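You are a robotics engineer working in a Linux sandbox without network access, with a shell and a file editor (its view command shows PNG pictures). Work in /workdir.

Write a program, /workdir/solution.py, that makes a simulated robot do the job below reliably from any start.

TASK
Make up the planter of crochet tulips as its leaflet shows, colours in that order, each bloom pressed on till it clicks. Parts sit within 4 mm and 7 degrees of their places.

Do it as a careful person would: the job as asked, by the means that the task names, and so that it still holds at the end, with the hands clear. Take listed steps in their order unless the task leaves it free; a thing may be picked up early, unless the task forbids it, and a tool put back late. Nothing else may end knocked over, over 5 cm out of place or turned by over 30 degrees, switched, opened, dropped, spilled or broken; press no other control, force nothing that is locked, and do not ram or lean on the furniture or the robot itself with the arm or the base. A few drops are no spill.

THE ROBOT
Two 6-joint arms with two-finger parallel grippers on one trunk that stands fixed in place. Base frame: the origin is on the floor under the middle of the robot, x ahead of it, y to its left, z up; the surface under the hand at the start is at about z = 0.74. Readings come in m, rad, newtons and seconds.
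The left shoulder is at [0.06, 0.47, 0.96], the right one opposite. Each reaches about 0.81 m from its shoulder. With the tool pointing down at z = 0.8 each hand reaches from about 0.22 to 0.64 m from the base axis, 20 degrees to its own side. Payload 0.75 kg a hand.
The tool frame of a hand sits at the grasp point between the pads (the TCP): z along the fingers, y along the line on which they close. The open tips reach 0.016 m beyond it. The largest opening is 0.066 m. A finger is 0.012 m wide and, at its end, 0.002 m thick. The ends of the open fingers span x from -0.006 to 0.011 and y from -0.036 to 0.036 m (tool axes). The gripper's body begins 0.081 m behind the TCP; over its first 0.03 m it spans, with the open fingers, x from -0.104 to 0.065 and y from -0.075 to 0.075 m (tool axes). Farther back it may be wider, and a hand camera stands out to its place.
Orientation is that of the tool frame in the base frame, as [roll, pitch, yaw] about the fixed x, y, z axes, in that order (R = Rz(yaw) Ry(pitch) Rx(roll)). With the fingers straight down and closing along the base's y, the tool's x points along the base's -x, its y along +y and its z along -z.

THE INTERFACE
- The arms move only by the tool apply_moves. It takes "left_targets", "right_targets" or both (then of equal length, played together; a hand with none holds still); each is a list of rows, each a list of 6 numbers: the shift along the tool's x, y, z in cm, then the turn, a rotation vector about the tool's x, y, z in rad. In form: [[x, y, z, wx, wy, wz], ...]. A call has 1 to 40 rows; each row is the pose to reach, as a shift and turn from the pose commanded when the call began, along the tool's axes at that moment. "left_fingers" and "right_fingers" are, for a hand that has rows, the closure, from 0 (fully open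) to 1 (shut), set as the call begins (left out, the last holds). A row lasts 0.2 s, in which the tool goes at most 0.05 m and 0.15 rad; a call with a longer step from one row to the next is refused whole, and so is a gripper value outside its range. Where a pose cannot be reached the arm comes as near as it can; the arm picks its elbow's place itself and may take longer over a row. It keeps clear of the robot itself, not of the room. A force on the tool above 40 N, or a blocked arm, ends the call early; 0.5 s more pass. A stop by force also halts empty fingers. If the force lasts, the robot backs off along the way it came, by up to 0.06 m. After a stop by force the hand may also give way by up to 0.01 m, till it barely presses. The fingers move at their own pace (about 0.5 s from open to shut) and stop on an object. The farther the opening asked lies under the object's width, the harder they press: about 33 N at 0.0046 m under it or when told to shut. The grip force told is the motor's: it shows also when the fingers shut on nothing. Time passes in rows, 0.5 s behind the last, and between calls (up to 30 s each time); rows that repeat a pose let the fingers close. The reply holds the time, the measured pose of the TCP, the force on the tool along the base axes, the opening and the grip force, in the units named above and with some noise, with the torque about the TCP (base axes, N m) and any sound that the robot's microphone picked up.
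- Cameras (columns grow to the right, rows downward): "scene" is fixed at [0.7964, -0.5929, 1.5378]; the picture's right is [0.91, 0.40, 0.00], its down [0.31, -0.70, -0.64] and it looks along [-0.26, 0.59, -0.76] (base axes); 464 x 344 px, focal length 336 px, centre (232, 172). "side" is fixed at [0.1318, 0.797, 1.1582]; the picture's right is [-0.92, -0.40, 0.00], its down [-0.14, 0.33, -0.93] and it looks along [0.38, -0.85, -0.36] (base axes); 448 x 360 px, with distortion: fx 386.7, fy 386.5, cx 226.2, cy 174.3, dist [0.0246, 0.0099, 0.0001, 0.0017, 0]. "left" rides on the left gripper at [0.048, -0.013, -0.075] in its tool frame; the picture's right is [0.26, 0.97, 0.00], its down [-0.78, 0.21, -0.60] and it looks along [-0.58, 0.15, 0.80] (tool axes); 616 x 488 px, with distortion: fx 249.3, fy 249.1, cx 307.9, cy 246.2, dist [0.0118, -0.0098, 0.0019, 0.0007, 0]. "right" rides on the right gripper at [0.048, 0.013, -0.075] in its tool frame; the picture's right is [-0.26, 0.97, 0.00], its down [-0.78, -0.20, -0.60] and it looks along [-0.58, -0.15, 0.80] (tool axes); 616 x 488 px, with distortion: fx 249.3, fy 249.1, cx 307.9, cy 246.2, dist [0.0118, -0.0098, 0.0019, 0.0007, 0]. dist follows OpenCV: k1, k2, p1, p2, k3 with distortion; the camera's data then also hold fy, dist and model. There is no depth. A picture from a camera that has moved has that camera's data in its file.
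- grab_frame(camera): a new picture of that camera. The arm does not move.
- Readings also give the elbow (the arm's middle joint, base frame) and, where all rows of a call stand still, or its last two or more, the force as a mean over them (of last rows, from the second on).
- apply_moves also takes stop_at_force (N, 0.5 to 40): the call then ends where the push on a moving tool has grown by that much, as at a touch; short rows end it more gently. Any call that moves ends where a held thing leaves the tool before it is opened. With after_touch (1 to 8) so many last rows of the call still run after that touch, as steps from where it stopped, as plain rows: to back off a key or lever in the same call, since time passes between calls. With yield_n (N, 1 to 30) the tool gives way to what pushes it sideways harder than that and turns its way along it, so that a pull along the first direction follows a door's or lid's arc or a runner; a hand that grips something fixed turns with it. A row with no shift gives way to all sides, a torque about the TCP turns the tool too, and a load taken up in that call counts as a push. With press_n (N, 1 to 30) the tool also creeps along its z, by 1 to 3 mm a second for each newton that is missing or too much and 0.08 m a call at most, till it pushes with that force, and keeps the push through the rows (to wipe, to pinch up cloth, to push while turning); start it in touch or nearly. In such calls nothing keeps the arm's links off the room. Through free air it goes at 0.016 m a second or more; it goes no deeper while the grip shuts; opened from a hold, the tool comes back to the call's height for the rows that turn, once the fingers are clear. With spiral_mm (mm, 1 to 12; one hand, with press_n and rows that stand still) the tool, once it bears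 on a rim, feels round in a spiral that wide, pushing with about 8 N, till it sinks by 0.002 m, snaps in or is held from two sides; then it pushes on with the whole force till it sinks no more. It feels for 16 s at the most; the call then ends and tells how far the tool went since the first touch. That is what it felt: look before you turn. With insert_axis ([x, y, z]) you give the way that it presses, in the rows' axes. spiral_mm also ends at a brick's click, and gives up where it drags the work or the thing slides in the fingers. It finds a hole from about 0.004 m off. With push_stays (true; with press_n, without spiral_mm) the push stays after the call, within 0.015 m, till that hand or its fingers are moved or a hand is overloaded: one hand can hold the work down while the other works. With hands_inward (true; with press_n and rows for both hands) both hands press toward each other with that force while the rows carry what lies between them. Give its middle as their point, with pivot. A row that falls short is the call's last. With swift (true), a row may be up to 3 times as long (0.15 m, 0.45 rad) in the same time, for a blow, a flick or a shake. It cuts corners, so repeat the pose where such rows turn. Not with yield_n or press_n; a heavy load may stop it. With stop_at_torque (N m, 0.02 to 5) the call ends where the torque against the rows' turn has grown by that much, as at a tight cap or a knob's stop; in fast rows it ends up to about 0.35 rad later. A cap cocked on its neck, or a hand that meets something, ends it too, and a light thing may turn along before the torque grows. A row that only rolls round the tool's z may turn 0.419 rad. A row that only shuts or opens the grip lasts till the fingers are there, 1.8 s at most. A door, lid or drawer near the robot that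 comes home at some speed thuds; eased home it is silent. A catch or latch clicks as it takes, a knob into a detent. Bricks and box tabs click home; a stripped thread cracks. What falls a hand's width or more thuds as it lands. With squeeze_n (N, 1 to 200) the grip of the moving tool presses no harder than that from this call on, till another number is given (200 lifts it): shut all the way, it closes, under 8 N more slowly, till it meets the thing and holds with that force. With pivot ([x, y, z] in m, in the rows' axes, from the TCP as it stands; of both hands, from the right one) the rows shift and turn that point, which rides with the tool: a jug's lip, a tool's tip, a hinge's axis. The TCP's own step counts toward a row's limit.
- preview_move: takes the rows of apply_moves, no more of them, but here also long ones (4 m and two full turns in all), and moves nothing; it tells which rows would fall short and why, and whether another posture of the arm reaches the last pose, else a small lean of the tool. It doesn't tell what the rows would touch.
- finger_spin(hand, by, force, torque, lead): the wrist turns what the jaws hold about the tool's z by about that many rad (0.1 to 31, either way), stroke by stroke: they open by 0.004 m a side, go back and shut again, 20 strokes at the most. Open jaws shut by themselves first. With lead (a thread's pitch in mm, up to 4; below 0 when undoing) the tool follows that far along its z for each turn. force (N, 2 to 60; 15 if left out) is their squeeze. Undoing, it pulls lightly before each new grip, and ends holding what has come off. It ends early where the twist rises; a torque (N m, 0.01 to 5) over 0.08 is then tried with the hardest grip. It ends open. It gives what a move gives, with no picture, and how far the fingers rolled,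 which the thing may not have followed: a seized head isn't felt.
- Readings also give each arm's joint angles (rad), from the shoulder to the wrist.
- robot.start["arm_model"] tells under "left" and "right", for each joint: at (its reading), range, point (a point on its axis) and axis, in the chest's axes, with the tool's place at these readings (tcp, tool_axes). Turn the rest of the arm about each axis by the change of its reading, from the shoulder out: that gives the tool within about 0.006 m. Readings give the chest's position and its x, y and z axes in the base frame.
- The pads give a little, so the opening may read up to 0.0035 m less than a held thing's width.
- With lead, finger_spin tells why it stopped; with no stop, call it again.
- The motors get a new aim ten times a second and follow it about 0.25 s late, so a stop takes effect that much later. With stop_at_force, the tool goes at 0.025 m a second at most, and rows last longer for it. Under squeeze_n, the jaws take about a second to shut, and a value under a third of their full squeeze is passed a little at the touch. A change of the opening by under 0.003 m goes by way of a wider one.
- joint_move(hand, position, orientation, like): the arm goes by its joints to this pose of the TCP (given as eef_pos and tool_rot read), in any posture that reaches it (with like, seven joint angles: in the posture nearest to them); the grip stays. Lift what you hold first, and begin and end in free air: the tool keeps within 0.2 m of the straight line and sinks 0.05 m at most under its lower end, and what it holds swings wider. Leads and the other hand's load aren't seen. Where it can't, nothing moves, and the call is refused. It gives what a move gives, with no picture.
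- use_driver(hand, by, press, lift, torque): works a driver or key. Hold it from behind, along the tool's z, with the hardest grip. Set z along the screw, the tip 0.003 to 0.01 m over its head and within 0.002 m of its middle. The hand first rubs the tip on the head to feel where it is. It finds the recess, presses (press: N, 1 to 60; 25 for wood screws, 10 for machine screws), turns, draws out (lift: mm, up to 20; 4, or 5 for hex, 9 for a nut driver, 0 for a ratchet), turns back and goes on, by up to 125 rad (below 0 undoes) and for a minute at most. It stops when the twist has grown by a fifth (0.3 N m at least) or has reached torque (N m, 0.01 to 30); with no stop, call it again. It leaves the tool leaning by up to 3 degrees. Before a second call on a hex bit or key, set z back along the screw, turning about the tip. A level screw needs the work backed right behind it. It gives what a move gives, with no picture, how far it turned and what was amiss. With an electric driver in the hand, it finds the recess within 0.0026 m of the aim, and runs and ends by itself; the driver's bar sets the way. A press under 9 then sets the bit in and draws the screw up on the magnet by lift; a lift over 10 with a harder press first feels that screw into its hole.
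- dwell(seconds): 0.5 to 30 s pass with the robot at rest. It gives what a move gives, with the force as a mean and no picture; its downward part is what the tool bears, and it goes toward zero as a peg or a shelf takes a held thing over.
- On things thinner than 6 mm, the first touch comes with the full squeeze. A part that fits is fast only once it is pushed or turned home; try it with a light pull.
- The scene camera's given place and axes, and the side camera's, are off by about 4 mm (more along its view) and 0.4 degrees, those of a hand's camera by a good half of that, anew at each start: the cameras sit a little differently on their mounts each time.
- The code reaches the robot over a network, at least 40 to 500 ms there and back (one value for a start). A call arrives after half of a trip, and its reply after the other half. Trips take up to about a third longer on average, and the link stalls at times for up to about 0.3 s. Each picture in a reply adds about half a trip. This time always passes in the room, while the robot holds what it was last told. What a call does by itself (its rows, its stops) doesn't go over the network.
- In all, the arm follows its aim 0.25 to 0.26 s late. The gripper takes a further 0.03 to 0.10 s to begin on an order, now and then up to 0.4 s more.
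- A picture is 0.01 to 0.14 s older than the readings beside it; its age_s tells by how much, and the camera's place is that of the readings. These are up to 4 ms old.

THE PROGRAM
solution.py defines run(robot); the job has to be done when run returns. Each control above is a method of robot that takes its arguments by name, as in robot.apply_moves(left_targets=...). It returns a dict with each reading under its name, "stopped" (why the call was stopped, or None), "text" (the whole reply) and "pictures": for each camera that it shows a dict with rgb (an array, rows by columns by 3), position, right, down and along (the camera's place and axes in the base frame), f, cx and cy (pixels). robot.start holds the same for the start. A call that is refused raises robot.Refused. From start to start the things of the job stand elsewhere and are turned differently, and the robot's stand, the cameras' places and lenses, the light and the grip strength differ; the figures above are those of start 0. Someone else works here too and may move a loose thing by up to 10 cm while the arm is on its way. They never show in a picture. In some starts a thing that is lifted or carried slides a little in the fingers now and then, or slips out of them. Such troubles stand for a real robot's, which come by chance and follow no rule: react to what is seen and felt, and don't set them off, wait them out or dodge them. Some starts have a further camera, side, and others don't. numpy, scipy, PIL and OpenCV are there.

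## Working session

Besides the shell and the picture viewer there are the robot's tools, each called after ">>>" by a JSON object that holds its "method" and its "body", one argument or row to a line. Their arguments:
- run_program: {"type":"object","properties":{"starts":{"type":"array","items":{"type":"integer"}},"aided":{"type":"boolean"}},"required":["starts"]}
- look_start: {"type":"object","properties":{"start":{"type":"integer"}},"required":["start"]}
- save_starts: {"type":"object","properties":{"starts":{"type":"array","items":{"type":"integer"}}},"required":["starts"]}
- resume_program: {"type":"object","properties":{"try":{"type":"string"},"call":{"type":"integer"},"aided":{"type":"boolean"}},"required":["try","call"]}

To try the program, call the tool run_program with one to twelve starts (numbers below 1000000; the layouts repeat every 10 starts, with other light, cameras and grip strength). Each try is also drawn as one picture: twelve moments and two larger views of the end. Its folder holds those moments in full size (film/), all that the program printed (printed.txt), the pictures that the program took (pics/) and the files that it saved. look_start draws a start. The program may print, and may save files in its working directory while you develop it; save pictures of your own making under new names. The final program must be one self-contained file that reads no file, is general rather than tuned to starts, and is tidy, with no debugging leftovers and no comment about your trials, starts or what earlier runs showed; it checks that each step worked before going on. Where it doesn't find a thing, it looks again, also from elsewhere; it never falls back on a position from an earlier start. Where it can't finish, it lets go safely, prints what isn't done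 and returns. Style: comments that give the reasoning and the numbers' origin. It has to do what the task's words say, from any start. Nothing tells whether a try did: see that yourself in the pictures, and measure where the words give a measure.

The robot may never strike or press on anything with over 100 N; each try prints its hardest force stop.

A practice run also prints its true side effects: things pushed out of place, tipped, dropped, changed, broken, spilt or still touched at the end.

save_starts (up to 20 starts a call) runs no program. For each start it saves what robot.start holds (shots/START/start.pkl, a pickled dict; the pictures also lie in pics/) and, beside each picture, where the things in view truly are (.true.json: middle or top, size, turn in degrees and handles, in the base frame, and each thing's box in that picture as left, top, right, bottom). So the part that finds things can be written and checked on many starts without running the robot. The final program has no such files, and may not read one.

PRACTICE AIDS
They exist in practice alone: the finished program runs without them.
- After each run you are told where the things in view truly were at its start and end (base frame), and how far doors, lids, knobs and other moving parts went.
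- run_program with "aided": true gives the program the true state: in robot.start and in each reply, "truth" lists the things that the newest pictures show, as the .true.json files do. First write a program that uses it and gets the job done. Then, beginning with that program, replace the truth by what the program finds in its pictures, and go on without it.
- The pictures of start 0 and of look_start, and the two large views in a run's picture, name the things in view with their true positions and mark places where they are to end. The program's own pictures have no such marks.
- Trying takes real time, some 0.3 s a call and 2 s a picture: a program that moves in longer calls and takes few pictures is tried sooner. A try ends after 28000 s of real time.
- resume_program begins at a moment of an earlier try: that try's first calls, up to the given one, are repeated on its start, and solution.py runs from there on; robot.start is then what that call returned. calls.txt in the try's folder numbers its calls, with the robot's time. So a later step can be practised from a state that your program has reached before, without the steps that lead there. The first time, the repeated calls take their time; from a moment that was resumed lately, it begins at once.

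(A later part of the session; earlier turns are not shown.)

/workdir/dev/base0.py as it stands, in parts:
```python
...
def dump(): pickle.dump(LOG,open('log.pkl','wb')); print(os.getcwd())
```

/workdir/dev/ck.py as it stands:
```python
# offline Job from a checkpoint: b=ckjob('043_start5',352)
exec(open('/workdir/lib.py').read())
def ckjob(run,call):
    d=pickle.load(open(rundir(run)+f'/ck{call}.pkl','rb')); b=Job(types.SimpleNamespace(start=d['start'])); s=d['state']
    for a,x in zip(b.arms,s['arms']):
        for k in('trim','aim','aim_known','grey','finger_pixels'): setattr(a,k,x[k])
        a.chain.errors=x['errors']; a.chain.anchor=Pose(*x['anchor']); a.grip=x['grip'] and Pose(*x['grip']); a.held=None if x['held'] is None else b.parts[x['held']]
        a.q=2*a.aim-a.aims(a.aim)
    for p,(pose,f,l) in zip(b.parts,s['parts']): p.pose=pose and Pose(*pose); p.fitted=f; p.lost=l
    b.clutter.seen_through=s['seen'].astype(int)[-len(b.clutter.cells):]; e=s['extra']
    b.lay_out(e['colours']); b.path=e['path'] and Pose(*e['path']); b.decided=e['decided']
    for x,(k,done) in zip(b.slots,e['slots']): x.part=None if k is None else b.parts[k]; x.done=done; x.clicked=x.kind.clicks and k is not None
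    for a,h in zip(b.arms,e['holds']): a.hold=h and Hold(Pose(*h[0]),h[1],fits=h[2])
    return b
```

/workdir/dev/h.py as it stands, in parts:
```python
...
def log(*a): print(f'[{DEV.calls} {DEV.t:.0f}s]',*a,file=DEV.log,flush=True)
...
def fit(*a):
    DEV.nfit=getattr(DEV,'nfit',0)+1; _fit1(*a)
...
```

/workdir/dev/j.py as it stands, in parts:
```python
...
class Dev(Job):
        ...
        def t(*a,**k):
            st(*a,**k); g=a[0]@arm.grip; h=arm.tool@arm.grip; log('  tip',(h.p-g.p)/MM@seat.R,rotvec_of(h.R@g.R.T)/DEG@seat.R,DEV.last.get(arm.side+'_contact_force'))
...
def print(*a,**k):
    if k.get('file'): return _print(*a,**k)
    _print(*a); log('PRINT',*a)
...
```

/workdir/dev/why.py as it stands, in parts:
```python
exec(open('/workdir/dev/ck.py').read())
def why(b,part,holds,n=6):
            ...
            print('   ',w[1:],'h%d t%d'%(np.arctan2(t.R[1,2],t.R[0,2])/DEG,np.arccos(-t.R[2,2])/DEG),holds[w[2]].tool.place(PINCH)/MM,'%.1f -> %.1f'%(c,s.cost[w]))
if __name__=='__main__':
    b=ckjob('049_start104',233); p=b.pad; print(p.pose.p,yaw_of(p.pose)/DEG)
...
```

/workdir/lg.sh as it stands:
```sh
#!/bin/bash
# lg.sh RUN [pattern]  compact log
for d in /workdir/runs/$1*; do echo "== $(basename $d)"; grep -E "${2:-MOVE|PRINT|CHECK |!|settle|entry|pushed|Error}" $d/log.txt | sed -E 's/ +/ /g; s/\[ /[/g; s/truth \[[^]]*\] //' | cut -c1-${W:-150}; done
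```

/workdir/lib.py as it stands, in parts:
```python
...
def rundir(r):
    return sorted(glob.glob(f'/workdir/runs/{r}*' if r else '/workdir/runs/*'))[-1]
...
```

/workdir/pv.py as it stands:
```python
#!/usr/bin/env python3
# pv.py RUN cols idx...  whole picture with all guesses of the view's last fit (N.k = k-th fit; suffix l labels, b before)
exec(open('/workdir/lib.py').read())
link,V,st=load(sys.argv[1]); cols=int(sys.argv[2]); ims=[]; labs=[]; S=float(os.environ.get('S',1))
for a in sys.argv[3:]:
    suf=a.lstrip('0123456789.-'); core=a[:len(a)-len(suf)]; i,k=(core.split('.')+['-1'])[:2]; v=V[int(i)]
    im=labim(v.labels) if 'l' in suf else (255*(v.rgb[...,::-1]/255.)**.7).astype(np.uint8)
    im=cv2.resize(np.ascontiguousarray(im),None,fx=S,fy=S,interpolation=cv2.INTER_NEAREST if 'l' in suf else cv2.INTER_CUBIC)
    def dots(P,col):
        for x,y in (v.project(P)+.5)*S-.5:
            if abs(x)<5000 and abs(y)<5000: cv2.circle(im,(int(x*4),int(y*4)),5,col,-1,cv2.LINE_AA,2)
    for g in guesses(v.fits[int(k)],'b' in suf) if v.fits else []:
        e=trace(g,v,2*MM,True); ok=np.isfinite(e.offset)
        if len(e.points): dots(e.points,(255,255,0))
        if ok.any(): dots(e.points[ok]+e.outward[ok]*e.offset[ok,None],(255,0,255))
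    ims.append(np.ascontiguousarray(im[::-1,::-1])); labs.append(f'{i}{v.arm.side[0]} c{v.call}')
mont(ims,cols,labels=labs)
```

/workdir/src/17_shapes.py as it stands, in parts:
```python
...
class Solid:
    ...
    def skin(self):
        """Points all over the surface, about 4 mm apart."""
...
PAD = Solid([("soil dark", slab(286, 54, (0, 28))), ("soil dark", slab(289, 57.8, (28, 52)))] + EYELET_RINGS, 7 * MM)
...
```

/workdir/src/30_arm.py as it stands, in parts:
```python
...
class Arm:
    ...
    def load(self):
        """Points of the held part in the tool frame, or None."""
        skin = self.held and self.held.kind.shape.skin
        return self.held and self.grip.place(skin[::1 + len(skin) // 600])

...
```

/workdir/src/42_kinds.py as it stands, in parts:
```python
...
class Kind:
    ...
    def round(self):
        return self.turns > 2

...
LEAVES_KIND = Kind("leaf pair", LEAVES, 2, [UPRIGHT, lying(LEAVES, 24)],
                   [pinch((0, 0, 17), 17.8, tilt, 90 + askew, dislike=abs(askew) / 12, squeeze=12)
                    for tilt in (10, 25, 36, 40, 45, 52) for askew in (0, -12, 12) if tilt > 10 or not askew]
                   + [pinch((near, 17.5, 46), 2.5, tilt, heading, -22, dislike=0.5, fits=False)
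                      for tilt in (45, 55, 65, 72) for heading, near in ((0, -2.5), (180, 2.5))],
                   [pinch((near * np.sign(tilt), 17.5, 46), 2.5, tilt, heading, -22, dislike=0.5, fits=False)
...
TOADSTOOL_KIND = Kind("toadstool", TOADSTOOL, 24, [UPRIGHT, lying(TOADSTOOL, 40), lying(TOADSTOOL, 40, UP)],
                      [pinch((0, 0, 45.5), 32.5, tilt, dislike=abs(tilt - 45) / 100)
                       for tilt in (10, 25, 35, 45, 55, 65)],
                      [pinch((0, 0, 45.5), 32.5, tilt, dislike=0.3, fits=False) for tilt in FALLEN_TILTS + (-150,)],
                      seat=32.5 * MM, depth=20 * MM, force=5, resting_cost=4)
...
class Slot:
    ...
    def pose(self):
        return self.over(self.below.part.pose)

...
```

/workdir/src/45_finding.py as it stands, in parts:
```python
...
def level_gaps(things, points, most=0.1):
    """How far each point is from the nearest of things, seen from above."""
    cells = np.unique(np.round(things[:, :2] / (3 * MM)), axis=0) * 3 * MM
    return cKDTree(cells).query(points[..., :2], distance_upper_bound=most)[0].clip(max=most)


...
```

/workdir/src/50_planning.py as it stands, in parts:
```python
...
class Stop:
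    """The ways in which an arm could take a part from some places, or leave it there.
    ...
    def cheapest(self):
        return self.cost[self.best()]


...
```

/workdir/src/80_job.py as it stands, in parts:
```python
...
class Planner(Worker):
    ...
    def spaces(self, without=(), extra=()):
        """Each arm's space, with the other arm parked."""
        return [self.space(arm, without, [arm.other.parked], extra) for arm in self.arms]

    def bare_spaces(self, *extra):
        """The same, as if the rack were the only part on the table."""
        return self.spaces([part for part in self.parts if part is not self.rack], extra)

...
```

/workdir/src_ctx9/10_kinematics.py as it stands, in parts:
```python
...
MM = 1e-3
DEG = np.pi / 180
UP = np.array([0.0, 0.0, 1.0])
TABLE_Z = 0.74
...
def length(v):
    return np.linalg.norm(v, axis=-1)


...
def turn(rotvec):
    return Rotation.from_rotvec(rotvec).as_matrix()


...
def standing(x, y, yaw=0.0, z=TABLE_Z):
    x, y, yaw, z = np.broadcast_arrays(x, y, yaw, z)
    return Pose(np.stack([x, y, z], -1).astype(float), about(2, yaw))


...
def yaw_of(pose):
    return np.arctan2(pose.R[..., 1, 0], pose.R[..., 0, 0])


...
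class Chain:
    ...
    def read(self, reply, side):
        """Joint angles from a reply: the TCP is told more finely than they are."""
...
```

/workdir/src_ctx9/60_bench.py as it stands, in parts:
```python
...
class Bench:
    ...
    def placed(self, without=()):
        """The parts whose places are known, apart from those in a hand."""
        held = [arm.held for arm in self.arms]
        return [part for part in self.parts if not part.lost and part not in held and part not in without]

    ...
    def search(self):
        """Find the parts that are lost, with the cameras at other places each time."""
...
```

```bash
cd /workdir && export OMP_NUM_THREADS=1 OPENBLAS_NUM_THREADS=1; W=170 ./lg.sh 049_start109 'MOVE|PRINT|!|settle|SITE|find' | sed -n 12,70p | cut -c1-170; python3 - <<'E'
import pickle,numpy as np
d=pickle.load(open('/workdir/runs/049_start109/views.pkl','rb'))
last=None
for i,v in enumerate(d['views']):
    L=sorted((tuple(t['centre']),t['yaw'],t['tilt']) for t in v['truth'] if 'leaf' in t['name'] and t['centre'][0]>0.6 and t['centre'][1]>0.25)
    if L and L!=last: print(i,v['side'],v['call'],L)
    last=L or last
E
```

```text
[66 124s] find stem 30 [(np.float64(0.7), [483.0, 307.0, 743.0], np.float64(1.0)), (np.float64(0.67), [608.0, 313.0, 743.0], np.float64(1.0)), (np.float64(0.66), [566.0, 
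[66 124s] PRINT The leaflet shows, from the left: red, yellow, purple, white, pink
[66 124s] SITE [32. 6. 74.] 89.09963967113936 True
[66 124s] MOVE pink bloom right 3.0 from [35.6 2.2] rest [27.2 -22.6] h109 t35 at [0. 0. 24.]
[83 188s] MOVE pad left 3.3 from [45.4 10.4] rest [29.1 47.9] h100 t25 at [0. 0. 42.]
[100 230s] MOVE drag left [32. 6. 74.]
[115 270s] MOVE pad left 1.2 from [29. 48.] slot 0 [32.9 6.4] h-90 t25 at [0. 0. 50.5]
[153 353s] MOVE stem left 0.0 from [48.3 30.7] slot 5 [33.6 -1.1] h-120 t38 at [0. 0. 54.]
[189 426s] MOVE stem left 0.4 from [52.5 30.9] slot 4 [32.1 3.9] h-135 t38 at [0. 0. 70.]
[227 506s] MOVE stem left 0.4 from [56.6 31.1] slot 3 [33.7 9. ] h-150 t38 at [0. 0. 70.]
[261 571s] MOVE stem left 0.0 from [60.8 31.3] slot 2 [32.1 13.8] h-165 t38 at [0. 0. 54.]
[272 594s] settle miss [-0.6 0.3 -2.1] F [-5.4, 4.2, 0.6]
[300 645s] MOVE stem left 0.5 from [65. 31.5] slot 1 [33.7 18.8] h0 t45 at [0. 0. 70.]
[342 725s] MOVE leaf pair left 1.7 from [40.2 49.8] slot 6 [33.7 18.9] h179 t25 at [-0. 0. 17.]
[378 793s] MOVE leaf pair left 1.9 from [48.7 39.7] slot 8 [33.6 8.8] h178 t25 at [-0. 0. 17.]
[412 852s] MOVE leaf pair left 3.3 from [66.9 44.1] slot 10 [33.5 -1.2] h-1 t36 at [-0. 0. 17.]
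[422 874s] PRINT The leaf pair has left its place.
[422 874s] PRINT Trouble: the leaf pair is not where it was.
[486 996s] find leaf pair 30 [(np.float64(0.85), [723.0, 420.0, 753.0], np.float64(-0.06))]
[486 996s] MOVE leaf pair left 5.2 from [58.5 37.8] rest [52. 45.4] h27 t49 at [2.5 17.5 46. ]
[505 1052s] MOVE leaf pair left 1.7 from [52.2 45.4] slot 10 [33.5 -1.2] h0 t52 at [0. 0. 17.]
[520 1090s] MOVE spoilt [1.4 1.6 11.6]
[521 1096s] MOVE leaf pair left 6.5 from [33.5 -1.3] rest [44.7 1.6] h-92 t51 at [2.5 9.2 15.8]
[531 1120s] MOVE leaf pair right 1.7 from [44.8 1.7] slot 10 [33.5 -1.2] h0 t52 at [0. 0. 17.]
[567 1190s] MOVE leaf pair left 6.5 from [73.4 33.9] rest [64.9 51.1] h38 t49 at [-2.5 17.5 46. ]
[590 1238s] MOVE leaf pair left 2.0 from [64.8 51.1] slot 7 [32.2 14.1] h-1 t52 at [0. 0. 17.]
[623 1302s] PRINT Trouble: there is no way to fit the leaf pair.
[687 1424s] find leaf pair 30 [(np.float64(0.84), [723.0, 420.0, 753.0], np.float64(-0.07))]
[687 1424s] PRINT Trouble: there is no way to fit the leaf pair.
[749 1553s] find leaf pair 30 [(np.float64(0.85), [723.0, 420.0, 753.0], np.float64(-0.06))]
[749 1553s] PRINT Trouble: there is no way to fit the leaf pair.
[811 1681s] find leaf pair 30 [(np.float64(0.83), [722.0, 420.0, 753.0], np.float64(-0.07))]
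[811 1681s] PRINT Trouble: there is no way to fit the leaf pair.
[873 1810s] find leaf pair 30 [(np.float64(0.83), [723.0, 420.0, 753.0], np.float64(-0.06))]
[873 1810s] PRINT Trouble: there is no way to fit the leaf pair.
[935 1938s] find leaf pair 30 [(np.float64(0.85), [723.0, 420.0, 753.0], np.float64(-0.06))]
[935 1938s] PRINT Trouble: there is no way to fit the leaf pair.
[935 1938s] PRINT Giving up: too much went wrong
0 left 6 [((0.671, 0.44, 0.776), -90.0, 0), ((0.736, 0.338, 0.776), 22.0, 0)]
107 left 422 [((0.725, 0.383, 0.75), -92.0, 93), ((0.736, 0.338, 0.776), 22.0, 0)]
157 left 581 [((0.725, 0.383, 0.75), -92.0, 93), ((0.734, 0.337, 0.803), 22.0, 1)]
158 left 583 [((0.653, 0.51, 0.806), 60.0, 1), ((0.725, 0.383, 0.75), -92.0, 93)]
159 left 590 [((0.651, 0.51, 0.776), 60.0, 0), ((0.725, 0.383, 0.75), -92.0, 93)]
161 left 598 [((0.65, 0.511, 0.804), 60.0, 0), ((0.725, 0.383, 0.75), -92.0, 93)]
162 right 602 [((0.725, 0.383, 0.75), -92.0, 93)]
```

```bash
cd /workdir && export OMP_NUM_THREADS=1 OPENBLAS_NUM_THREADS=1; awk -F'[][ ]' '$2>=412 && $2<=424' runs/049_start109/log.txt | sed -E 's/ +/ /g; s/\[ /[/g' | cut -c1-200; sed -n 412,423p runs/049_start109/calls.txt; ./pv.py 049_start109 2 106 107
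```

```text
[412 852s] CHECKPOINT 412 
[412 852s] MOVE leaf pair left 3.3 from [66.9 44.1] slot 10 [33.5 -1.2] h-1 t36 at [-0. 0. 17.]
[416 863s] fit [106] LEAVES a0.93 s206 d[-0. 0.5 0.4] r[-0. 0.1 -0. ] q0.7
[422 874s] PRINT The leaf pair has left its place.
[422 874s] fit*21 [107] LEAVES a0.00 s0 d[0. 0. 0.] r[0. 0. 0.] q4.0
[422 874s] PRINT Trouble: the leaf pair is not where it was.
412 851.8 s apply_moves
413 854.5 s apply_moves
414 855.5 s apply_moves
415 863.2 s apply_moves
416 863.3 s grab_frame
417 865.9 s apply_moves
418 868.3 s apply_moves
419 870.4 s apply_moves
420 871.4 s apply_moves
421 874.5 s apply_moves
422 874.6 s grab_frame
423 879.6 s apply_moves
```

View /workdir/v/m.png

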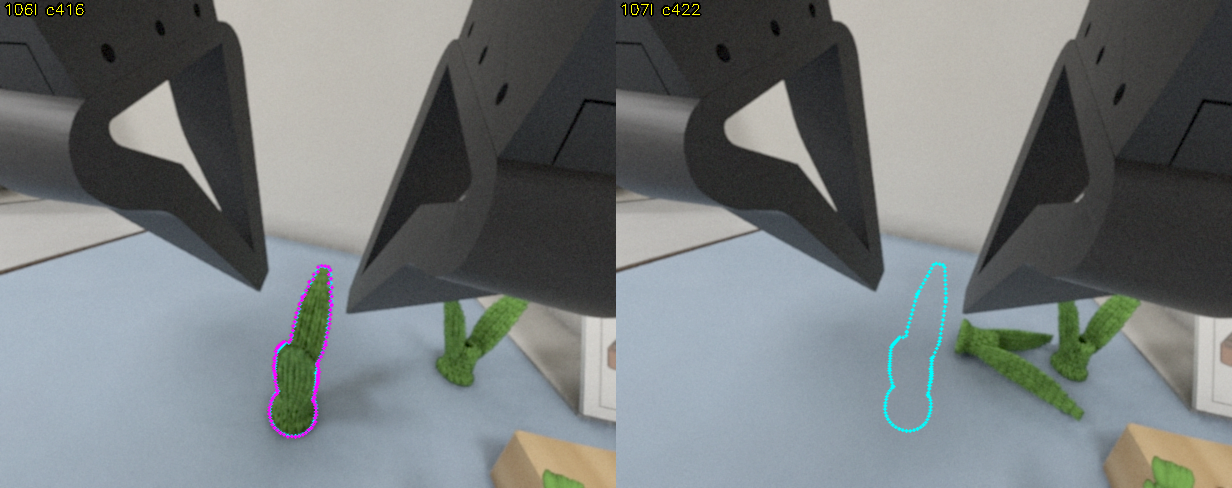

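```bash
cd /workdir && export OMP_NUM_THREADS=1 OPENBLAS_NUM_THREADS=1; cat > dev/mc.py <<'E'
# Monte Carlo: the part about to be picked is shifted by <=10 cm; can it be taken?
exec(open('/workdir/dev/ck.py').read())
import re,collections
def cases(run,n,rnd):
    L=open(rundir(run)+'/log.txt').read()
    for m in re.finditer(r'\[(\d+) \d+s\] MOVE (\w+ bloom|leaf pair|toadstool|pad) \w+ [\d.]+ from \[ *([-\d.]+) +([-\d.]+) *\]',L):
        call=int(m.group(1))
        if not os.path.exists(rundir(run)+f'/ck{call}.pkl'): continue
        b=ckjob(run,call); at=np.array([float(m.group(3)),float(m.group(4))])/100
        part=min([p for p in b.parts if p.kind.name==m.group(2)],key=lambda p:length(p.pose.p[:2]-at))
        if any(a.held for a in b.arms) or part.pose.R[2,2]<.9: continue
        for a in b.arms: a.q=a.parked
        old=part.pose; others=np.vstack([b.clutter.skin]+[p.skin for p in b.placed([part])]); others=others[others[:,2]<.83]
        if part is b.pad and abs(old.p[2]-TABLE_Z)>.004: continue
        k=0
        for _ in range(10*n):
            d=turn(UP*rnd.uniform(0,7))@[rnd.uniform(.04,.1),0,0]; p=old.p+d
            fallen=part.kind is TOADSTOOL_KIND or part.kind is LEAVES_KIND and rnd.random()<.6
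            yaw=yaw_of(old)+(rnd.uniform(0,7) if part.kind.round else np.pi*rnd.integers(2))
            part.pose=standing(*p[:2],yaw)@part.kind.rests[int(fallen)]
            if level_gaps(others,part.skin).min()<8*MM or part.skin[:,0].min()<.185 or p[0]>.76: continue
            yield b,part,call,fallen
            k+=1
            if k==n: break
        part.pose=old
def pickable(b,part):
    holds=[*part.kind.holds,*(part.kind.fallen_holds if part.pose.R[2,2]<.9 else ())]
    return min(Stop(s,part.kind,part.pose[None],holds).cheapest() for s in b.spaces([part]))
if __name__=='__main__':
    rnd=np.random.default_rng(1); C=collections.defaultdict(lambda:[0,0]); bad=[]
    for n in sys.argv[2:]:
        run='049_start10'+n
        for b,part,call,fallen in cases(run,int(sys.argv[1]),rnd):
            c=pickable(b,part); key=part.kind.name.split()[-1]+' fallen'*fallen; C[key][0]+=1
            if np.isinf(c):
                alone=min(Stop(s,part.kind,part.pose[None],[*part.kind.holds,*(part.kind.fallen_holds if fallen else ())]).cheapest() for s in b.bare_spaces(*[p.skin for p in b.parts if p.fitted or p is b.planter]))
                C[key][1]+=1; bad.append((run,call,b.parts.index(part),part.pose.p,part.pose.R,alone))
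                print(run[-3:],call,key,part.pose.p[:2]*100,'axis %d'%(np.arctan2(*(part.pose.R[1::-1,2] if fallen else part.pose.R[1::-1,0]))/DEG),'r %.2f'%min(length((a.chain.shoulder-part.pose.p)[:2]) for a in b.arms),'alone %.1f'%alone,flush=True)
    print(dict(C)); pickle.dump(bad,open('/workdir/data/bad%s.pkl'%sys.argv[2],'wb'))
E
(timeout 550 python3 dev/mc.py 4 0 1 2 3 4 > /tmp/a.txt 2>&1 & timeout 550 python3 dev/mc.py 4 5 6 7 8 9 > /tmp/b.txt 2>&1; wait); cat /tmp/a.txt /tmp/b.txt | cut -c1-200 | head -150
```

```text
100 615 pair fallen [72.15 24.25] axis 35 r 0.70 alone inf
100 615 pair fallen [73.01 25.33] axis -144 r 0.70 alone inf
100 636 pair fallen [65.   25.85] axis 44 r 0.63 alone inf
100 1055 toadstool fallen [40.71 13.95] axis -115 r 0.48 alone inf
102 66 bloom [63.07  2.68] axis 118 r 0.72 alone 2.8
102 66 bloom [65.12  9.29] axis 115 r 0.70 alone 4.2
102 66 bloom [61.02  2.25] axis -166 r 0.71 alone 1.0
102 508 pair fallen [68.79  7.3 ] axis 149 r 0.74 alone inf
102 784 toadstool fallen [71.52 31.2 ] axis -83 r 0.67 alone inf
102 784 toadstool fallen [70.78 43.  ] axis 100 r 0.65 alone inf
102 784 toadstool fallen [75.28 36.7 ] axis 111 r 0.70 alone inf
103 642 pair fallen [72.48 44.92] axis -22 r 0.67 alone inf
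103 642 pair fallen [74.67 51.87] axis -22 r 0.69 alone inf
{'bloom': [88, 3], 'pad': [37, 0], 'pair fallen': [67, 6], 'pair': [53, 0], 'toadstool fallen': [16, 4]}
105 475 pair fallen [71.54 38.18] axis 12 r 0.66 alone inf
105 515 pair fallen [73.09 30.88] axis 3 r 0.69 alone inf
105 534 pair fallen [64.8  22.19] axis 40 r 0.64 alone inf
105 766 toadstool fallen [43.79  2.87] axis 57 r 0.58 alone inf
106 525 pair fallen [64.01 31.9 ] axis -18 r 0.60 alone 2.0
106 545 pair fallen [68.23 31.23] axis -130 r 0.64 alone inf
107 538 pair fallen [71.05 32.37] axis -128 r 0.67 alone inf
107 538 pair fallen [70.55 28.09] axis -128 r 0.67 alone inf
107 757 bloom [64.74  1.04] axis 107 r 0.75 alone inf
107 869 toadstool fallen [63.63 22.86] axis 15 r 0.62 alone inf
108 143 pad [23.66 38.77] axis 95 r 0.19 alone inf
108 432 pair fallen [56.22  8.76] axis 176 r 0.63 alone inf
108 432 pair fallen [54.56 10.24] axis -3 r 0.61 alone inf
108 940 bloom [71.57  8.31] axis 12 r 0.76 alone inf
108 940 bloom [71.49  1.84] axis 5 r 0.80 alone inf
108 940 bloom [66.26 -0.34] axis 90 r 0.76 alone inf
108 1053 toadstool fallen [64.16 12.3 ] axis 58 r 0.68 alone inf
108 1053 toadstool fallen [60.21 10.02] axis -86 r 0.66 alone inf
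108 1053 toadstool fallen [72.38 13.29] axis -173 r 0.74 alone inf
108 1053 toadstool fallen [65.91 20.25] axis 8 r 0.66 alone inf
109 412 pair fallen [70.13 46.97] axis -89 r 0.64 alone inf
109 412 pair fallen [72.03 47.78] axis -89 r 0.66 alone inf
{'pad': [44, 1], 'pair fallen': [78, 11], 'pair': [62, 0], 'bloom': [108, 4], 'toadstool fallen': [16, 6]}
```

```bash
cd /workdir && for r in 043_start2 049_start100 049_start107; do W=170 ./lg.sh $r 'MOVE|PRINT|!|find pad' | grep -B5 -A4 "slipped" | cut -c1-170; done; sed -n 1,75p src/17_shapes.py
```

```text
[157 414s] PRINT Trouble: the pad did not go in.
[159 428s] MOVE pad left 2.0 from [35. 9.3] slot 0 [35. 9.1] h178 t26 at [-0.3 -0.6 51.1]
[176 469s] PRINT Trouble: the pad did not go in.
[178 484s] MOVE pad left 0.3 from [35. 9.1] slot 0 [35. 9.1] h179 t25 at [-3.7 -0.6 59.5]
[179 487s] ! apply_moves ['stopped in row 12 (left hand): the held thing left the tool; the commanded pose is now the measured one']
[179 487s] PRINT Trouble: the pad slipped out of the fingers.
[179 487s] PRINT Giving up: too much went wrong
[66 132s] find pad 30 [(np.float64(0.78), [447.0, -28.0, 741.0], np.float64(1.0))]
[66 132s] PRINT The leaflet shows, from the left: red, yellow, purple, white, pink
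[66 132s] MOVE yellow bloom right 2.7 from [48.1 -24.5] rest [42.9 -31.5] h-86 t35 at [0. 0. 24.]
[89 207s] MOVE pad left 3.4 from [44.7 -2.8] rest [27.5 18.9] h-90 t36 at [0. 0. 42.]
[100 236s] ! apply_moves ['stopped in row 10 (left hand): the held thing left the tool; the commanded pose is now the measured one']
[100 236s] PRINT Trouble: the pad slipped out of the fingers.
[166 368s] find pad 30 [(np.float64(0.79), [436.0, -13.0, 740.0], np.float64(1.0))]
[166 368s] MOVE pad left 3.3 from [43.6 -1.3] rest [28.3 19.3] h-102 t36 at [0. 0. 42.]
[186 412s] MOVE drag right [42. -2. 74.]
[202 452s] MOVE pad left 1.3 from [28.3 19.3] slot 0 [42.7 -2.9] h-110 t45 at [0. 0. 49.]
[66 116s] find pad 30 [(np.float64(0.87), [365.0, -99.0, 740.0], np.float64(1.0))]
[66 116s] PRINT The leaflet shows, from the left: red, yellow, purple, white, pink
[66 116s] MOVE yellow bloom right 2.8 from [43.9 -24.2] rest [32.1 -32.6] h83 t35 at [0. 0. 24.]
[83 176s] MOVE pad left 3.9 from [36.5 -9.9] rest [29.4 13.1] h-121 t36 at [0. 0. 42.]
[94 202s] ! apply_moves ['stopped in row 10 (left hand): the held thing left the tool; the commanded pose is now the measured one']
[94 202s] PRINT Trouble: the pad slipped out of the fingers.
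[160 319s] find pad 30 [(np.float64(0.88), [373.0, -75.0, 739.0], np.float64(1.0))]
[160 319s] MOVE pad left 3.7 from [37.3 -7.5] rest [28.5 12.6] h-119 t36 at [0. 0. 42.]
[178 359s] MOVE drag right [38. 0. 74.]
[194 400s] MOVE pad left 1.2 from [28.4 12.7] slot 0 [38.8 -0.5] h-120 t45 at [0. 0. 49.]


# ----------------------------------------------------------------------------
# Shapes of the parts and of the hand. Their sizes are in mm, taken from close-ups.
# ----------------------------------------------------------------------------

class Solid:
    """A body made of convex pieces, each given as (its materials, its corners in mm)."""

    def __init__(self, pieces, spacing=2.5 * MM):
        self.spacing = spacing
        self.hulls = [ConvexHull(np.array(corners, float) * MM) for _, corners in pieces]
        self.corners = np.vstack([hull.points[hull.vertices] for hull in self.hulls])
        self.middle = (self.corners.min(0) + self.corners.max(0)) / 2
        self.radius = length(self.corners - self.middle).max()
        self.accepts = np.array([[name in names.split() for name in COLOUR] for names, _ in pieces])
        faces = [np.unique(hull.equations.round(6), axis=0) for hull in self.hulls]
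        self.first = np.r_[0, np.cumsum([len(face) for face in faces])[:-1]]
        self.normals, self.offsets = np.vstack(faces)[:, :3], np.vstack(faces)[:, 3]
        self.flat = np.array([np.ptp(hull.points[:, 2]) < 0.5 * MM for hull in self.hulls])

    def gaps(self, points):
        """Distance of points from each piece: below 0 inside, a little short off corners."""
        return np.maximum.reduceat(points @ self.normals.T + self.offsets, self.first, axis=-1)

    def gap(self, points):
        return self.gaps(points).min(-1)

    def entries(self, eye, rays, swell=0.0):
        """How far along each ray from eye each piece is met (inf if it is missed)."""
        closing = -(rays @ self.normals.T)
        way = (eye @ self.normals.T + self.offsets - swell) / np.where(np.abs(closing) < 1e-9, 1e-9, closing)
        enter = np.maximum.reduceat(np.where(closing > -1e-9, way, -np.inf), self.first, axis=-1)
        leave = np.minimum.reduceat(np.where(closing > -1e-9, np.inf, way), self.first, axis=-1)
        return np.where((enter < leave) & (leave > 0), enter, np.inf)

    @cached_property
    def creases(self):
        """Points along all edges: place, edge (one share of it), both faces' normals, piece."""
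        found = []
        for piece, hull in enumerate(self.hulls):
            for i, neighbours in enumerate(hull.neighbors):
                for j in neighbours[neighbours > i]:
                    normals = hull.equations[[i, j], :3]
                    if length(normals[0] - normals[1]) > 1e-4:
                        a, b = hull.points[np.intersect1d(hull.simplices[i], hull.simplices[j])]
                        count = int(np.ceil(length(b - a) / self.spacing))
                        found += [(a + (b - a) * (k + 0.5) / count, (b - a) / count, normals, piece)
                                  for k in range(count)]
        return [np.array(column) for column in zip(*found)]

    def outline(self, eye):
        """The silhouette seen from eye: points, outward directions, lengths and pieces."""
        points, edges, normals, piece = self.creases
        facing = apply(normals, eye - points) > 0
        rim = (facing[:, 0] != facing[:, 1]) & self.accepts.any(1)[piece]
        points, edges, normals, piece = points[rim], edges[rim], normals[rim], piece[rim]
        across = np.cross(edges, unit(points - eye))
        outward = unit(across) * np.sign((across * normals.sum(1)).sum(1))[:, None]
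        rays = points + 0.7 * MM * outward - eye
        met = self.entries(eye, unit(rays))[:, ~self.flat].min(1, initial=np.inf)
        # A flat piece is a mark on the others: only what lies before it spoils its rim.
        free = np.where(self.flat[piece], met > length(rays) - 3 * MM, np.isinf(met))
        return points[free], outward[free], length(across[free]), piece[free]

    @cached_property
    def skin(self):
        """Points all over the surface, about 4 mm apart."""
        random = np.random.default_rng(0)
        points = [self.corners]
        for hull in self.hulls:
            for triangle in hull.points[hull.simplices]:
                longest = length(triangle - np.roll(triangle, 1, axis=0)).max()
                area = length(np.cross(*(triangle[1:] - triangle[0]))) / 2
                points.append(random.dirichlet([1] * 3, int(area / MM ** 2 / 2 + longest / MM)) @ triangle)
```

```bash
cd /workdir && cat src/45_finding.py; cat dev/lyingtest.py dev/dry.py
```

```text
# ----------------------------------------------------------------------------
# Finding parts anywhere on the table
# ----------------------------------------------------------------------------

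class Slices:
    """What some views say about level slices of the space above the table.

    A point is inside a part if most views show the part's colour there. A view
    that shows the table there tells strongly that it is empty, while any other
    colour may just be something in front.
    """
    CELL = 3 * MM

    def __init__(self, views, low=(0.17, -0.55), high=(0.82, 0.68)):
        self.views, self.counts = views, {}
        self.cells = np.stack(np.meshgrid(*map(np.arange, low, high, [self.CELL] * 2), indexing="ij"), -1)

    def support(self, height, accepts):
        if height not in self.counts:
            points = np.insert(self.cells, 2, TABLE_Z + height, axis=-1)
            labels = np.array([view.labels_at(view.project(points)) for view in self.views], np.uint8)
            self.counts[height] = np.stack([(labels == k).sum(0, np.uint8) for k in COLOUR.values()], -1)
        against = np.array([{"table": 2.0, "hidden": 0.0}.get(name, 0.5) for name in COLOUR]) * ~accepts
        votes = self.counts[height] @ accepts.astype(np.float32)
        return (votes / (votes + self.counts[height] @ against + 0.5)).astype(np.float32)

    def candidates(self, shape, rest, yaws, count):
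        """The likeliest poses of a shape that lies as in rest, turned by one of the yaws."""
        heights = rest.place(shape.skin)[:, 2]
        heights = np.unique(np.maximum(np.round(np.percentile(heights, [25, 50, 75]) / (4 * MM)), 1)) * 4 * MM
        radius = int(length(rest.place(shape.corners)[:, :2]).max() / self.CELL) + 5
        patch = np.stack(np.meshgrid(*[np.arange(-radius, radius + 1) * self.CELL] * 2, indexing="ij"), -1)
        scores = np.zeros((len(yaws),) + self.cells.shape[:2], np.float32)
        for height in heights:
            gaps = shape.gaps(rest.local(np.insert(patch, 2, height, axis=-1)))
            core, ring = gaps.min(-1) < 0.5 * MM, np.abs(gaps.min(-1) - 9 * MM) < 3 * MM
            support = self.support(height, shape.accepts[gaps.argmin(-1)[core]].any(0))
            stencil = (core / max(core.sum(), 1) - ring / ring.sum()).astype(np.float32) / len(heights)
            for score, yaw in zip(scores, yaws):
                turning = cv2.getRotationMatrix2D((radius, radius), yaw / DEG, 1)
                score += cv2.filter2D(support, -1, cv2.warpAffine(stencil, turning, stencil.shape))
        best = scores.max(0)
        peaks = np.argwhere((best == ndimage.maximum_filter(best, 7)) & (best > 0.12))
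        peaks = peaks[np.argsort(-best[tuple(peaks.T)])][:count]
        return [standing(*self.cells[i, j], yaws[scores[:, i, j].argmax()]) @ rest for i, j in peaks]

    def find(self, kind, count, rests, taken=()):
        """Up to count fitted guesses of a kind, the best first, apart from the parts in taken."""
        guesses = []
        for rest in rests:
            upright = abs(rest.R[2, 2]) > 0.99
            period = 2 * np.pi / (kind.turns if upright else 1)
            yaws = [0] if upright and kind.round else np.arange(0, period, 7 * MM / length(kind.shape.corners[:, :2]).max())
            for pose in self.candidates(kind.shape, rest, yaws, count + len(taken) + 2):
                lean = 4 if kind is STEM_KIND or not upright else 0.5  # stems stand loose in their rack
                guesses.append(Guess(kind.shape, pose, spread((8, 8, 5), (lean, lean, 10)), screens=taken))
                fit(guesses[-1:], self.views)
        found, others = [], [(part.kind.shape, part.pose) for part in taken]
        for guess in sorted(guesses, key=lambda guess: -guess.agreement):
            skin = guess.pose.place(kind.shape.skin)
            shared = max([np.mean(shape.gap(pose.local(skin)) < 3 * MM) for shape, pose in others], default=0)
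            if guess.agreement > 0.35 and shared < 0.3 and len(found) < count:
                found.append(guess)
                others.append((kind.shape, guess.pose))
        return found


def read_leaflet(views):
    """The blooms' colours from left to right, or None if the leaflet is not seen well.

    Its panel "from above" shows the planter as a dark bar with a disc over each hole.
    """
    names = list(BLOOMS)
    corners = np.float32([(1, 1), (1, -1), (-1, -1), (-1, 1)]) * PLANTER.corners.max(0)[:2].astype(np.float32)
    dots = np.array(list(itertools.product((-5, 0, 5), repeat=2))) * MM
    votes = np.zeros((6, len(names)))
    for view in views:
        ink = ~np.isin(view.labels, [COLOUR[name] for name in ("white", "table", "hidden")])
        ink = cv2.morphologyEx(ink.astype(np.uint8), cv2.MORPH_CLOSE, np.ones((3, 3)))
        for contour in cv2.findContours(ink, cv2.RETR_LIST, cv2.CHAIN_APPROX_NONE)[0]:
            hull = cv2.convexHull(contour)
            quad = cv2.approxPolyDP(hull, 0.025 * cv2.arcLength(hull, True), True)[:, 0].astype(np.float32)
            if len(quad) != 4 or cv2.contourArea(contour) < max(300, 0.8 * cv2.contourArea(hull)):
                continue
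            # Begin with the short side that is farther to the left, and go round clockwise.
            sides, middles = length(np.roll(quad, -1, axis=0) - quad), view.rays((np.roll(quad, -1, axis=0) + quad) / 2)
            quad = np.roll(quad, -max(np.argsort(sides)[:2], key=lambda k: np.arctan2(*middles[k, 1::-1])), axis=0)
            discs = cv2.perspectiveTransform(HOLES[:, None, :2] + dots, cv2.getPerspectiveTransform(corners, quad))
            shares = (view.labels_at(discs)[..., None] == [COLOUR[name] for name in names]).mean(1)
            if shares[5, names.index("red")] > 0.3 and (shares[:5].max(0) > 0.3).sum() >= 4:
                votes += shares
    slots, colours = linear_sum_assignment(votes[:5], maximize=True)
    return [names[k] for k in colours] if (votes[slots, colours] > 0.6).sum() >= 4 else None


def level_gaps(things, points, most=0.1):
    """How far each point is from the nearest of things, seen from above."""
    cells = np.unique(np.round(things[:, :2] / (3 * MM)), axis=0) * 3 * MM
    return cKDTree(cells).query(points[..., :2], distance_upper_bound=most)[0].clip(max=most)


class Clutter:
    """Everything else on the table: a block of space, from which each view carves what it sees through."""
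    CELL = 10 * MM

    def __init__(self):
        self.cells = np.moveaxis(np.mgrid[0.18:0.92:self.CELL, -0.78:0.8:self.CELL,
                                          TABLE_Z + self.CELL / 2:TABLE_Z + 0.15:self.CELL], 0, -1)
        self.seen_through = np.zeros(self.cells.shape[:3], int)

    @property
    def filled(self):
        """One view may err, two don't; and nothing floats."""
        return np.logical_and.accumulate(self.seen_through < 2, axis=2)

    def carve(self, view):
        filled = self.filled
        self.seen_through[filled] += view.shows_table(self.cells[filled])

    def forget(self, parts):
        """Parts that are known by their shapes are no clutter, nor are the strips of table that they hide."""
        gaps = level_gaps(np.vstack([part.skin for part in parts]), self.cells[:, :, 0])
        self.seen_through[gaps < 15 * MM] = 2
        patches, count = ndimage.label(self.filled[..., 0])
        self.seen_through[ndimage.maximum(gaps, patches, np.arange(count + 1))[patches] < 45 * MM] = 2

    @property
    def skin(self):
        """Points on it, and on the trunk, whose grey passes for the table's in pictures."""
        return np.vstack([self.cells[self.filled & ~ndimage.binary_erosion(self.filled)], TRUNK_SKIN])
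exec(open('/workdir/dev/dry.py').read().split("if __name__")[0])
n=int(sys.argv[1]); b=make(n); b.choose_site(); rng=np.random.default_rng(1)
def until(kind):
    while True:
        step=next(s for s in b.steps if not all(x.done for x in s))
        if step[0].kind is kind and sum(x.done for x in step)>=min(2,len(step)-1): return step
        b.advance()
for kind in (STEM_KIND,LEAVES_KIND,BLOOM_KINDS['red'],TOADSTOOL_KIND):
    step=until(kind); slot=next(s for s in step if not s.part); part=b.loose(slot.kind)[0]; old=part.pose
    others=np.vstack([p.skin for p in b.placed([part])]+[b.clutter.skin])
    for rest in slot.kind.rests[1:]:
        out=[]; t0=time.time()
        while len(out)<14:
            part.pose=standing(*rng.uniform((.25,-.3,0),(.68,.4,6.3)))@rest
            gap=level_gaps(others,part.skin).min()
            if gap<4*MM: continue
            m,_=b.plan([part],slot); out.append('%.0f%s'%(m.cost,'' if m.last else '>') if m.arm else 'NONE(%d,%d g%d)'%(*(part.pose.p[:2]*100),gap/MM))
        print(n,slot.kind.name,round(rest.R[2,2],1),*out,'%.0fs'%(time.time()-t0),flush=True)
    part.pose=old
# kinematic dry run of the whole job on stored worlds:  dry.py N [N...]   (V=1 verbose)
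exec(open('/workdir/lib.py').read())
VB=int(os.environ.get('V',0))
def setq(self,pose): self.q=self.chain.solve(pose)
def _follow(self,path,*a,**k): self.q=np.array(path[-1])
Arm.follow=_follow
Arm.settle=lambda self,*a,**k:0
Arm.come_down_to=lambda self,pose,*a:setq(self,pose)
Arm.slide=lambda self,shift,*a:setq(self,self.tool.shifted(shift))
def _lower(self,point,bottom,*a): setq(self,self.tool.shifted(bottom-self.tool.place(point))); self.link.pressing and setattr(self.link.pressing,'clicked',True)
Arm.lower=_lower
def _fingers(self,o,*a,**k): self.opening=min(o,FULL_OPENING) if o>0 else self.link.width
Arm.fingers=_fingers
Arm.regain_aim=lambda self:setattr(self,'aim_known',True)
def fit(gs,views,reach=0):
    for g in gs: g.agreement=1; g.shown=1; g.covariance=np.eye(6)*1e-10
fit_widely=fit
class Dry(Job):
    def look(self,arm): return types.SimpleNamespace(pose=arm.chain.camera(arm.q))
    def grasp(self,part,move): self.link.width=move.hold.width; super().grasp(part,move)
    def watch(self,arm,points,eyes,*a,**k):
        v=super().watch(arm,points,eyes,*a,**k); m=points.mean(0); d=v.pose.p-m
        if eyes: e=eyes[0]-m; self.out.append('(%d,%d)'%(length(d)*100,abs(wrap(np.arctan2(d[1],d[0])-np.arctan2(e[1],e[0])))/DEG))
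        return v
    def carry_out(self,m,part,slot=None):
        if m.arm:
            t=m.target@m.hold.tool
            self.out.append('%s%s:%s%.1f'%(part.kind.name[:2],'' if m.last else '>[%d,%d]'%tuple(m.target.p[:2]*100),m.arm.side[0].upper(),m.cost)+('h%dt%d'%(np.arctan2(t.R[1,2],t.R[0,2])/DEG,np.arccos(-t.R[2,2])/DEG) if VB else ''))
        super().carry_out(m,part,slot)
    def drop_in(self,arm,slot,seat):
        if slot.kind is PAD_KIND: self.out.append('NOTIP')
        return super().drop_in(arm,slot,seat)
    def drag(self,m,path):
        self.out.append('DRAG:%s%.1f@%d[%d,%d,%d]'%(m.arm.side[0].upper(),m.cost,m.hold.tool.place(PINCH)[0]*1e3,*(path.p[-1,:2]*100),yaw_of(path[-1])/DEG)); super().drag(m,path)
def make(n):
    link,parts,C=world(n); b=Dry(link.robot); b.link=link; b.arms=list(link.arms.values()); b.clutter=C; b.out=[]
    for a in b.arms: a.aim_known=True
    for p in parts:
        q=next(x for x in b.parts if x.kind is p.kind and x.lost); q.pose=p.pose; q.lost=False
    C.forget(b.placed()); b.lay_out(list(BLOOMS)); return b
def dry(b,tag):
    t0=time.time(); b.choose_site(); b.out.append('site %s %.0fs'%('stay' if not b.path else '[%d,%d,%d]'%(*(b.path.p[-1,:2]*100),yaw_of(b.path[-1])/DEG),time.time()-t0))
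    try:
        for k in range(60):
            if not b.advance(): b.out.append('DONE'); break
    except Trouble as t: b.out.append('!!! '+str(t))
    print(tag,' '.join(b.out),'%.0fs'%(time.time()-t0),flush=True)
if __name__=='__main__':
    for n in map(int,sys.argv[1:]): dry(make(n),n)
```

```bash
cd /workdir && python3 - <<'E'
import re,glob,numpy as np
np.set_printoptions(precision=1,suppress=True,linewidth=200)
R=[]
for f in sorted(glob.glob('runs/049*/log.txt')):
    if '101' in f or '106' in f: continue
    for l in open(f):
        m=re.search(r'fit(\*\d+)? \[([\d, ]+)\] (\w+) .* PAD a([\d.]+) s(\d+) d\[([^]]*)\] r\[([^]]*)\] q([\d.]+)',l)
        if m: R.append((m.group(3),float(m.group(4)),int(m.group(5)),*map(float,m.group(6).split()),float(m.group(7).split()[2]),float(m.group(8))))
K=np.array([r[0] for r in R]); A=np.array([r[1:] for r in R])
for name,sel in (('STEM',K=='STEM'),('LEAVES',K=='LEAVES'),('TOAD',K=='TOADSTOOL'),('bloom',~np.isin(K,['STEM','LEAVES','TOADSTOOL']))):
  for lo,hi in ((0,20),(20,50),(50,100),(100,150),(150,250),(250,999)):
    s=sel&(A[:,1]>=lo)&(A[:,1]<hi)
    if s.any(): d=np.hypot(A[s,2],A[s,3]); print(name,lo,hi,s.sum(),'agree',np.percentile(A[s,0],[10,50]).round(2).tolist(),'shift',np.percentile(d,[50,90,100]),'z',np.percentile(abs(A[s,4]),[50,90,100]),'yaw',np.percentile(abs(A[s,5]),[50,90,100]),'q',np.percentile(A[s,6],[50,90]))
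E
grep -c "MOVE adjust" runs/049*/log.txt
```

```text
STEM 250 999 35 agree [0.83, 0.9] shift [0.6 1.5 1.9] z [0.2 0.7 0.9] yaw [0.1 0.4 0.6] q [0.4 0.5]
LEAVES 0 20 4 agree [0.0, 0.0] shift [0.  0.3 0.4] z [0. 0. 0.] yaw [0.  0.1 0.1] q [2.5 2.5]
LEAVES 20 50 1 agree [0.67, 0.67] shift [0.4 0.4 0.4] z [0.1 0.1 0.1] yaw [0.1 0.1 0.1] q [2.5 2.5]
LEAVES 50 100 16 agree [0.63, 0.8] shift [0.9 2.1 6.8] z [0.2 0.6 1.3] yaw [0.1 0.5 1.7] q [1.4 1.6]
LEAVES 100 150 5 agree [0.66, 0.8] shift [0.6 2.1 2.9] z [0.2 0.6 0.6] yaw [0.2 0.6 0.9] q [0.8 1. ]
LEAVES 150 250 22 agree [0.81, 0.88] shift [0.9 2.  5.2] z [0.2 0.6 1.3] yaw [0.2 0.4 1.7] q [0.7 0.8]
LEAVES 250 999 66 agree [0.78, 0.88] shift [0.2 1.1 3.2] z [0.1 0.4 1.3] yaw [0.  0.2 0.7] q [0.4 0.6]
TOAD 100 150 1 agree [0.73, 0.73] shift [0.7 0.7 0.7] z [0.2 0.2 0.2] yaw [0.1 0.1 0.1] q [0.7 0.7]
TOAD 150 250 5 agree [0.83, 0.89] shift [1.1 1.4 1.4] z [0.1 0.4 0.5] yaw [0.4 0.8 0.8] q [0.6 0.7]
TOAD 250 999 8 agree [0.78, 0.88] shift [0.1 0.2 0.3] z [0.1 0.1 0.2] yaw [0. 0. 0.] q [0.4 0.4]
bloom 0 20 22 agree [0.0, 0.24] shift [0.2 4.1 9.7] z [0.1 0.6 4.3] yaw [0.  1.4 3.1] q [2.5 2.5]
bloom 20 50 22 agree [0.4, 0.7] shift [0.8 2.7 7.9] z [0.1 0.8 5.3] yaw [0.2 0.6 1.5] q [1.6 2.5]
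bloom 50 100 61 agree [0.61, 0.74] shift [ 0.7  3.8 12.1] z [0.3 1.6 5.1] yaw [0.2 1.2 4.3] q [1.3 2.5]
bloom 100 150 61 agree [0.67, 0.83] shift [0.6 1.7 7.5] z [0.2 0.7 3.7] yaw [0.1 0.6 1.1] q [0.8 1.5]
bloom 150 250 39 agree [0.77, 0.88] shift [0.7 1.4 3.1] z [0.2 0.9 8.8] yaw [0.1 0.5 1.2] q [0.8 1. ]
bloom 250 999 45 agree [0.78, 0.87] shift [0.1 0.2 1.3] z [0.1 0.2 0.5] yaw [0.  0.1 0.7] q [0.4 0.4]
runs/049_start100/log.txt:2
runs/049_start101/log.txt:2
runs/049_start102/log.txt:3
runs/049_start103/log.txt:8
runs/049_start104/log.txt:0
runs/049_start105/log.txt:0
runs/049_start106/log.txt:7
runs/049_start107/log.txt:2
runs/049_start108/log.txt:6
runs/049_start109/log.txt:0
```

```bash
cd /workdir && python3 - <<'E'
import re,glob,pickle,numpy as np
np.set_printoptions(precision=1,suppress=True,linewidth=200)
for r in sorted(glob.glob('runs/049*')):
    d=pickle.load(open(r+'/views.pkl','rb')); V=d['views']; L=open(r+'/log.txt').read()
    if 'CHECK 11' not in L: continue
    print(r)
    P=next(t for v in V[::-1] for t in v['truth'] if 'pad' in t['name']); a=np.radians(P['yaw']); ax=np.array([np.cos(a),np.sin(a)]); ax*=np.sign(ax[1])
    def tilt(call,k):
        for v in V[::-1]:
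            if v['call']<=call:
                for t in v['truth']:
                    if 'stem' in t['name'] and abs((np.array(t['centre'][:2])-P['centre'][:2])@ax-(.125-.05*k))<.02 and t['centre'][2]>.81: return t['tilt']
    for k in range(5):
        out=[]
        for m in re.finditer(r'\[(\d+) (\d+)s\] +(CHECK %d \w+ bloom ([\d.inf]+) (\w+) \[([^]]*)\]|MOVE adjust %d )'%(11+k,11+k),L):
            if m.group(4): x=np.array(m.group(6).split(),float); out.append('%ss:%.1f/%s'%(m.group(2),np.hypot(*x[:2]),tilt(int(m.group(1)),k)))
            else: out.append('ADJ')
        print('  ',k,*out)
E
```

```text
runs/049_start100
   0 1684s:0.5/0 2252s:1.3/0
   1 1788s:0.7/0 2252s:0.7/0
   2 1879s:3.2/1 ADJ 1918s:1.4/0 2252s:1.3/0
   3 2001s:1.6/0 2252s:1.0/0
   4 2077s:2.3/1 ADJ 2113s:1.0/0 2252s:1.2/0
runs/049_start101
   0 1358s:8.0/0 ADJ 1409s:2.7/0 ADJ
   1
   2
   3
   4
runs/049_start102
   0 1282s:0.5/0 1742s:1.9/0 1930s:1.6/0
   1 1367s:0.6/0 1742s:2.2/2 ADJ 1776s:0.1/0 1930s:1.4/0
   2 1457s:0.2/0 1742s:1.5/0 1930s:1.1/0
   3 1536s:2.2/2 1742s:2.8/2 ADJ 1823s:1.9/0 1930s:0.5/0
   4 1615s:2.0/2 1742s:3.6/2 ADJ 1876s:1.8/0 1930s:1.0/0
runs/049_start103
   0 1410s:0.7/0 2009s:0.5/0 2241s:0.9/0
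   1 1498s:5.0/2 ADJ 1551s:12.9/2 ADJ 1594s:0.9/3 2009s:6.8/3 ADJ 2052s:2.9/2 ADJ 2091s:3.5/1 ADJ 2127s:1.4/0 2241s:1.2/0
   2 1671s:1.2/0 2009s:0.8/0 2241s:1.2/0
   3 1756s:2.7/0 ADJ ADJ 1811s:1.9/1 2009s:3.8/2 ADJ 2188s:1.2/0 2241s:2.0/0
   4 1893s:0.6/0 2009s:1.6/0 2241s:1.7/0
runs/049_start105
   0 1366s:1.4/0 1850s:0.5/0
   1 1480s:1.5/0 1850s:1.2/0
   2 1569s:0.8/0 1850s:1.3/0
   3 1647s:0.9/0 1850s:0.7/0
   4 1719s:2.1/0 1850s:0.6/0
runs/049_start106
   0 1431s:0.5/0 2375s:0.4/0 2466s:0.8/0
   1 1529s:13.2/2 ADJ 1605s:16.6/3 ADJ 1660s:13.9/3 ADJ 1729s:21.8/3 ADJ 1798s:13.0/3 ADJ 1840s:11.3/3 2375s:8.0/4 2466s:8.8/4
   2 2079s:1.0/1 2375s:0.5/0 2466s:0.8/0
   3 2145s:1.1/0 2375s:0.4/0 2466s:1.3/0
   4 2210s:2.9/0 ADJ 2246s:1.3/1 2375s:3.6/1 ADJ 2416s:1.4/1 2466s:1.8/1
runs/049_start107
   0 1236s:5.7/0 ADJ 1275s:2.2/0 ADJ 1301s:0.2/0 1687s:0.4/0
   1 1385s:1.6/0 1687s:0.3/0
   2 1436s:0.6/0 1687s:0.6/0
   3 1500s:0.4/0 1687s:1.3/0
   4 1558s:0.4/0 1687s:0.9/0
runs/049_start108
   0 1395s:6.5/1 ADJ 1449s:3.5/0 ADJ 1508s:14.4/0 ADJ 1550s:16.7/1 ADJ 1584s:8.3/1 ADJ 1623s:4.5/0 2062s:0.8/0
   1 1719s:0.8/0 2062s:0.4/0
   2 1789s:0.8/0 2062s:0.6/0
   3 1870s:1.9/0 2062s:0.2/0
   4 1923s:1.4/0 2062s:0.7/0
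```

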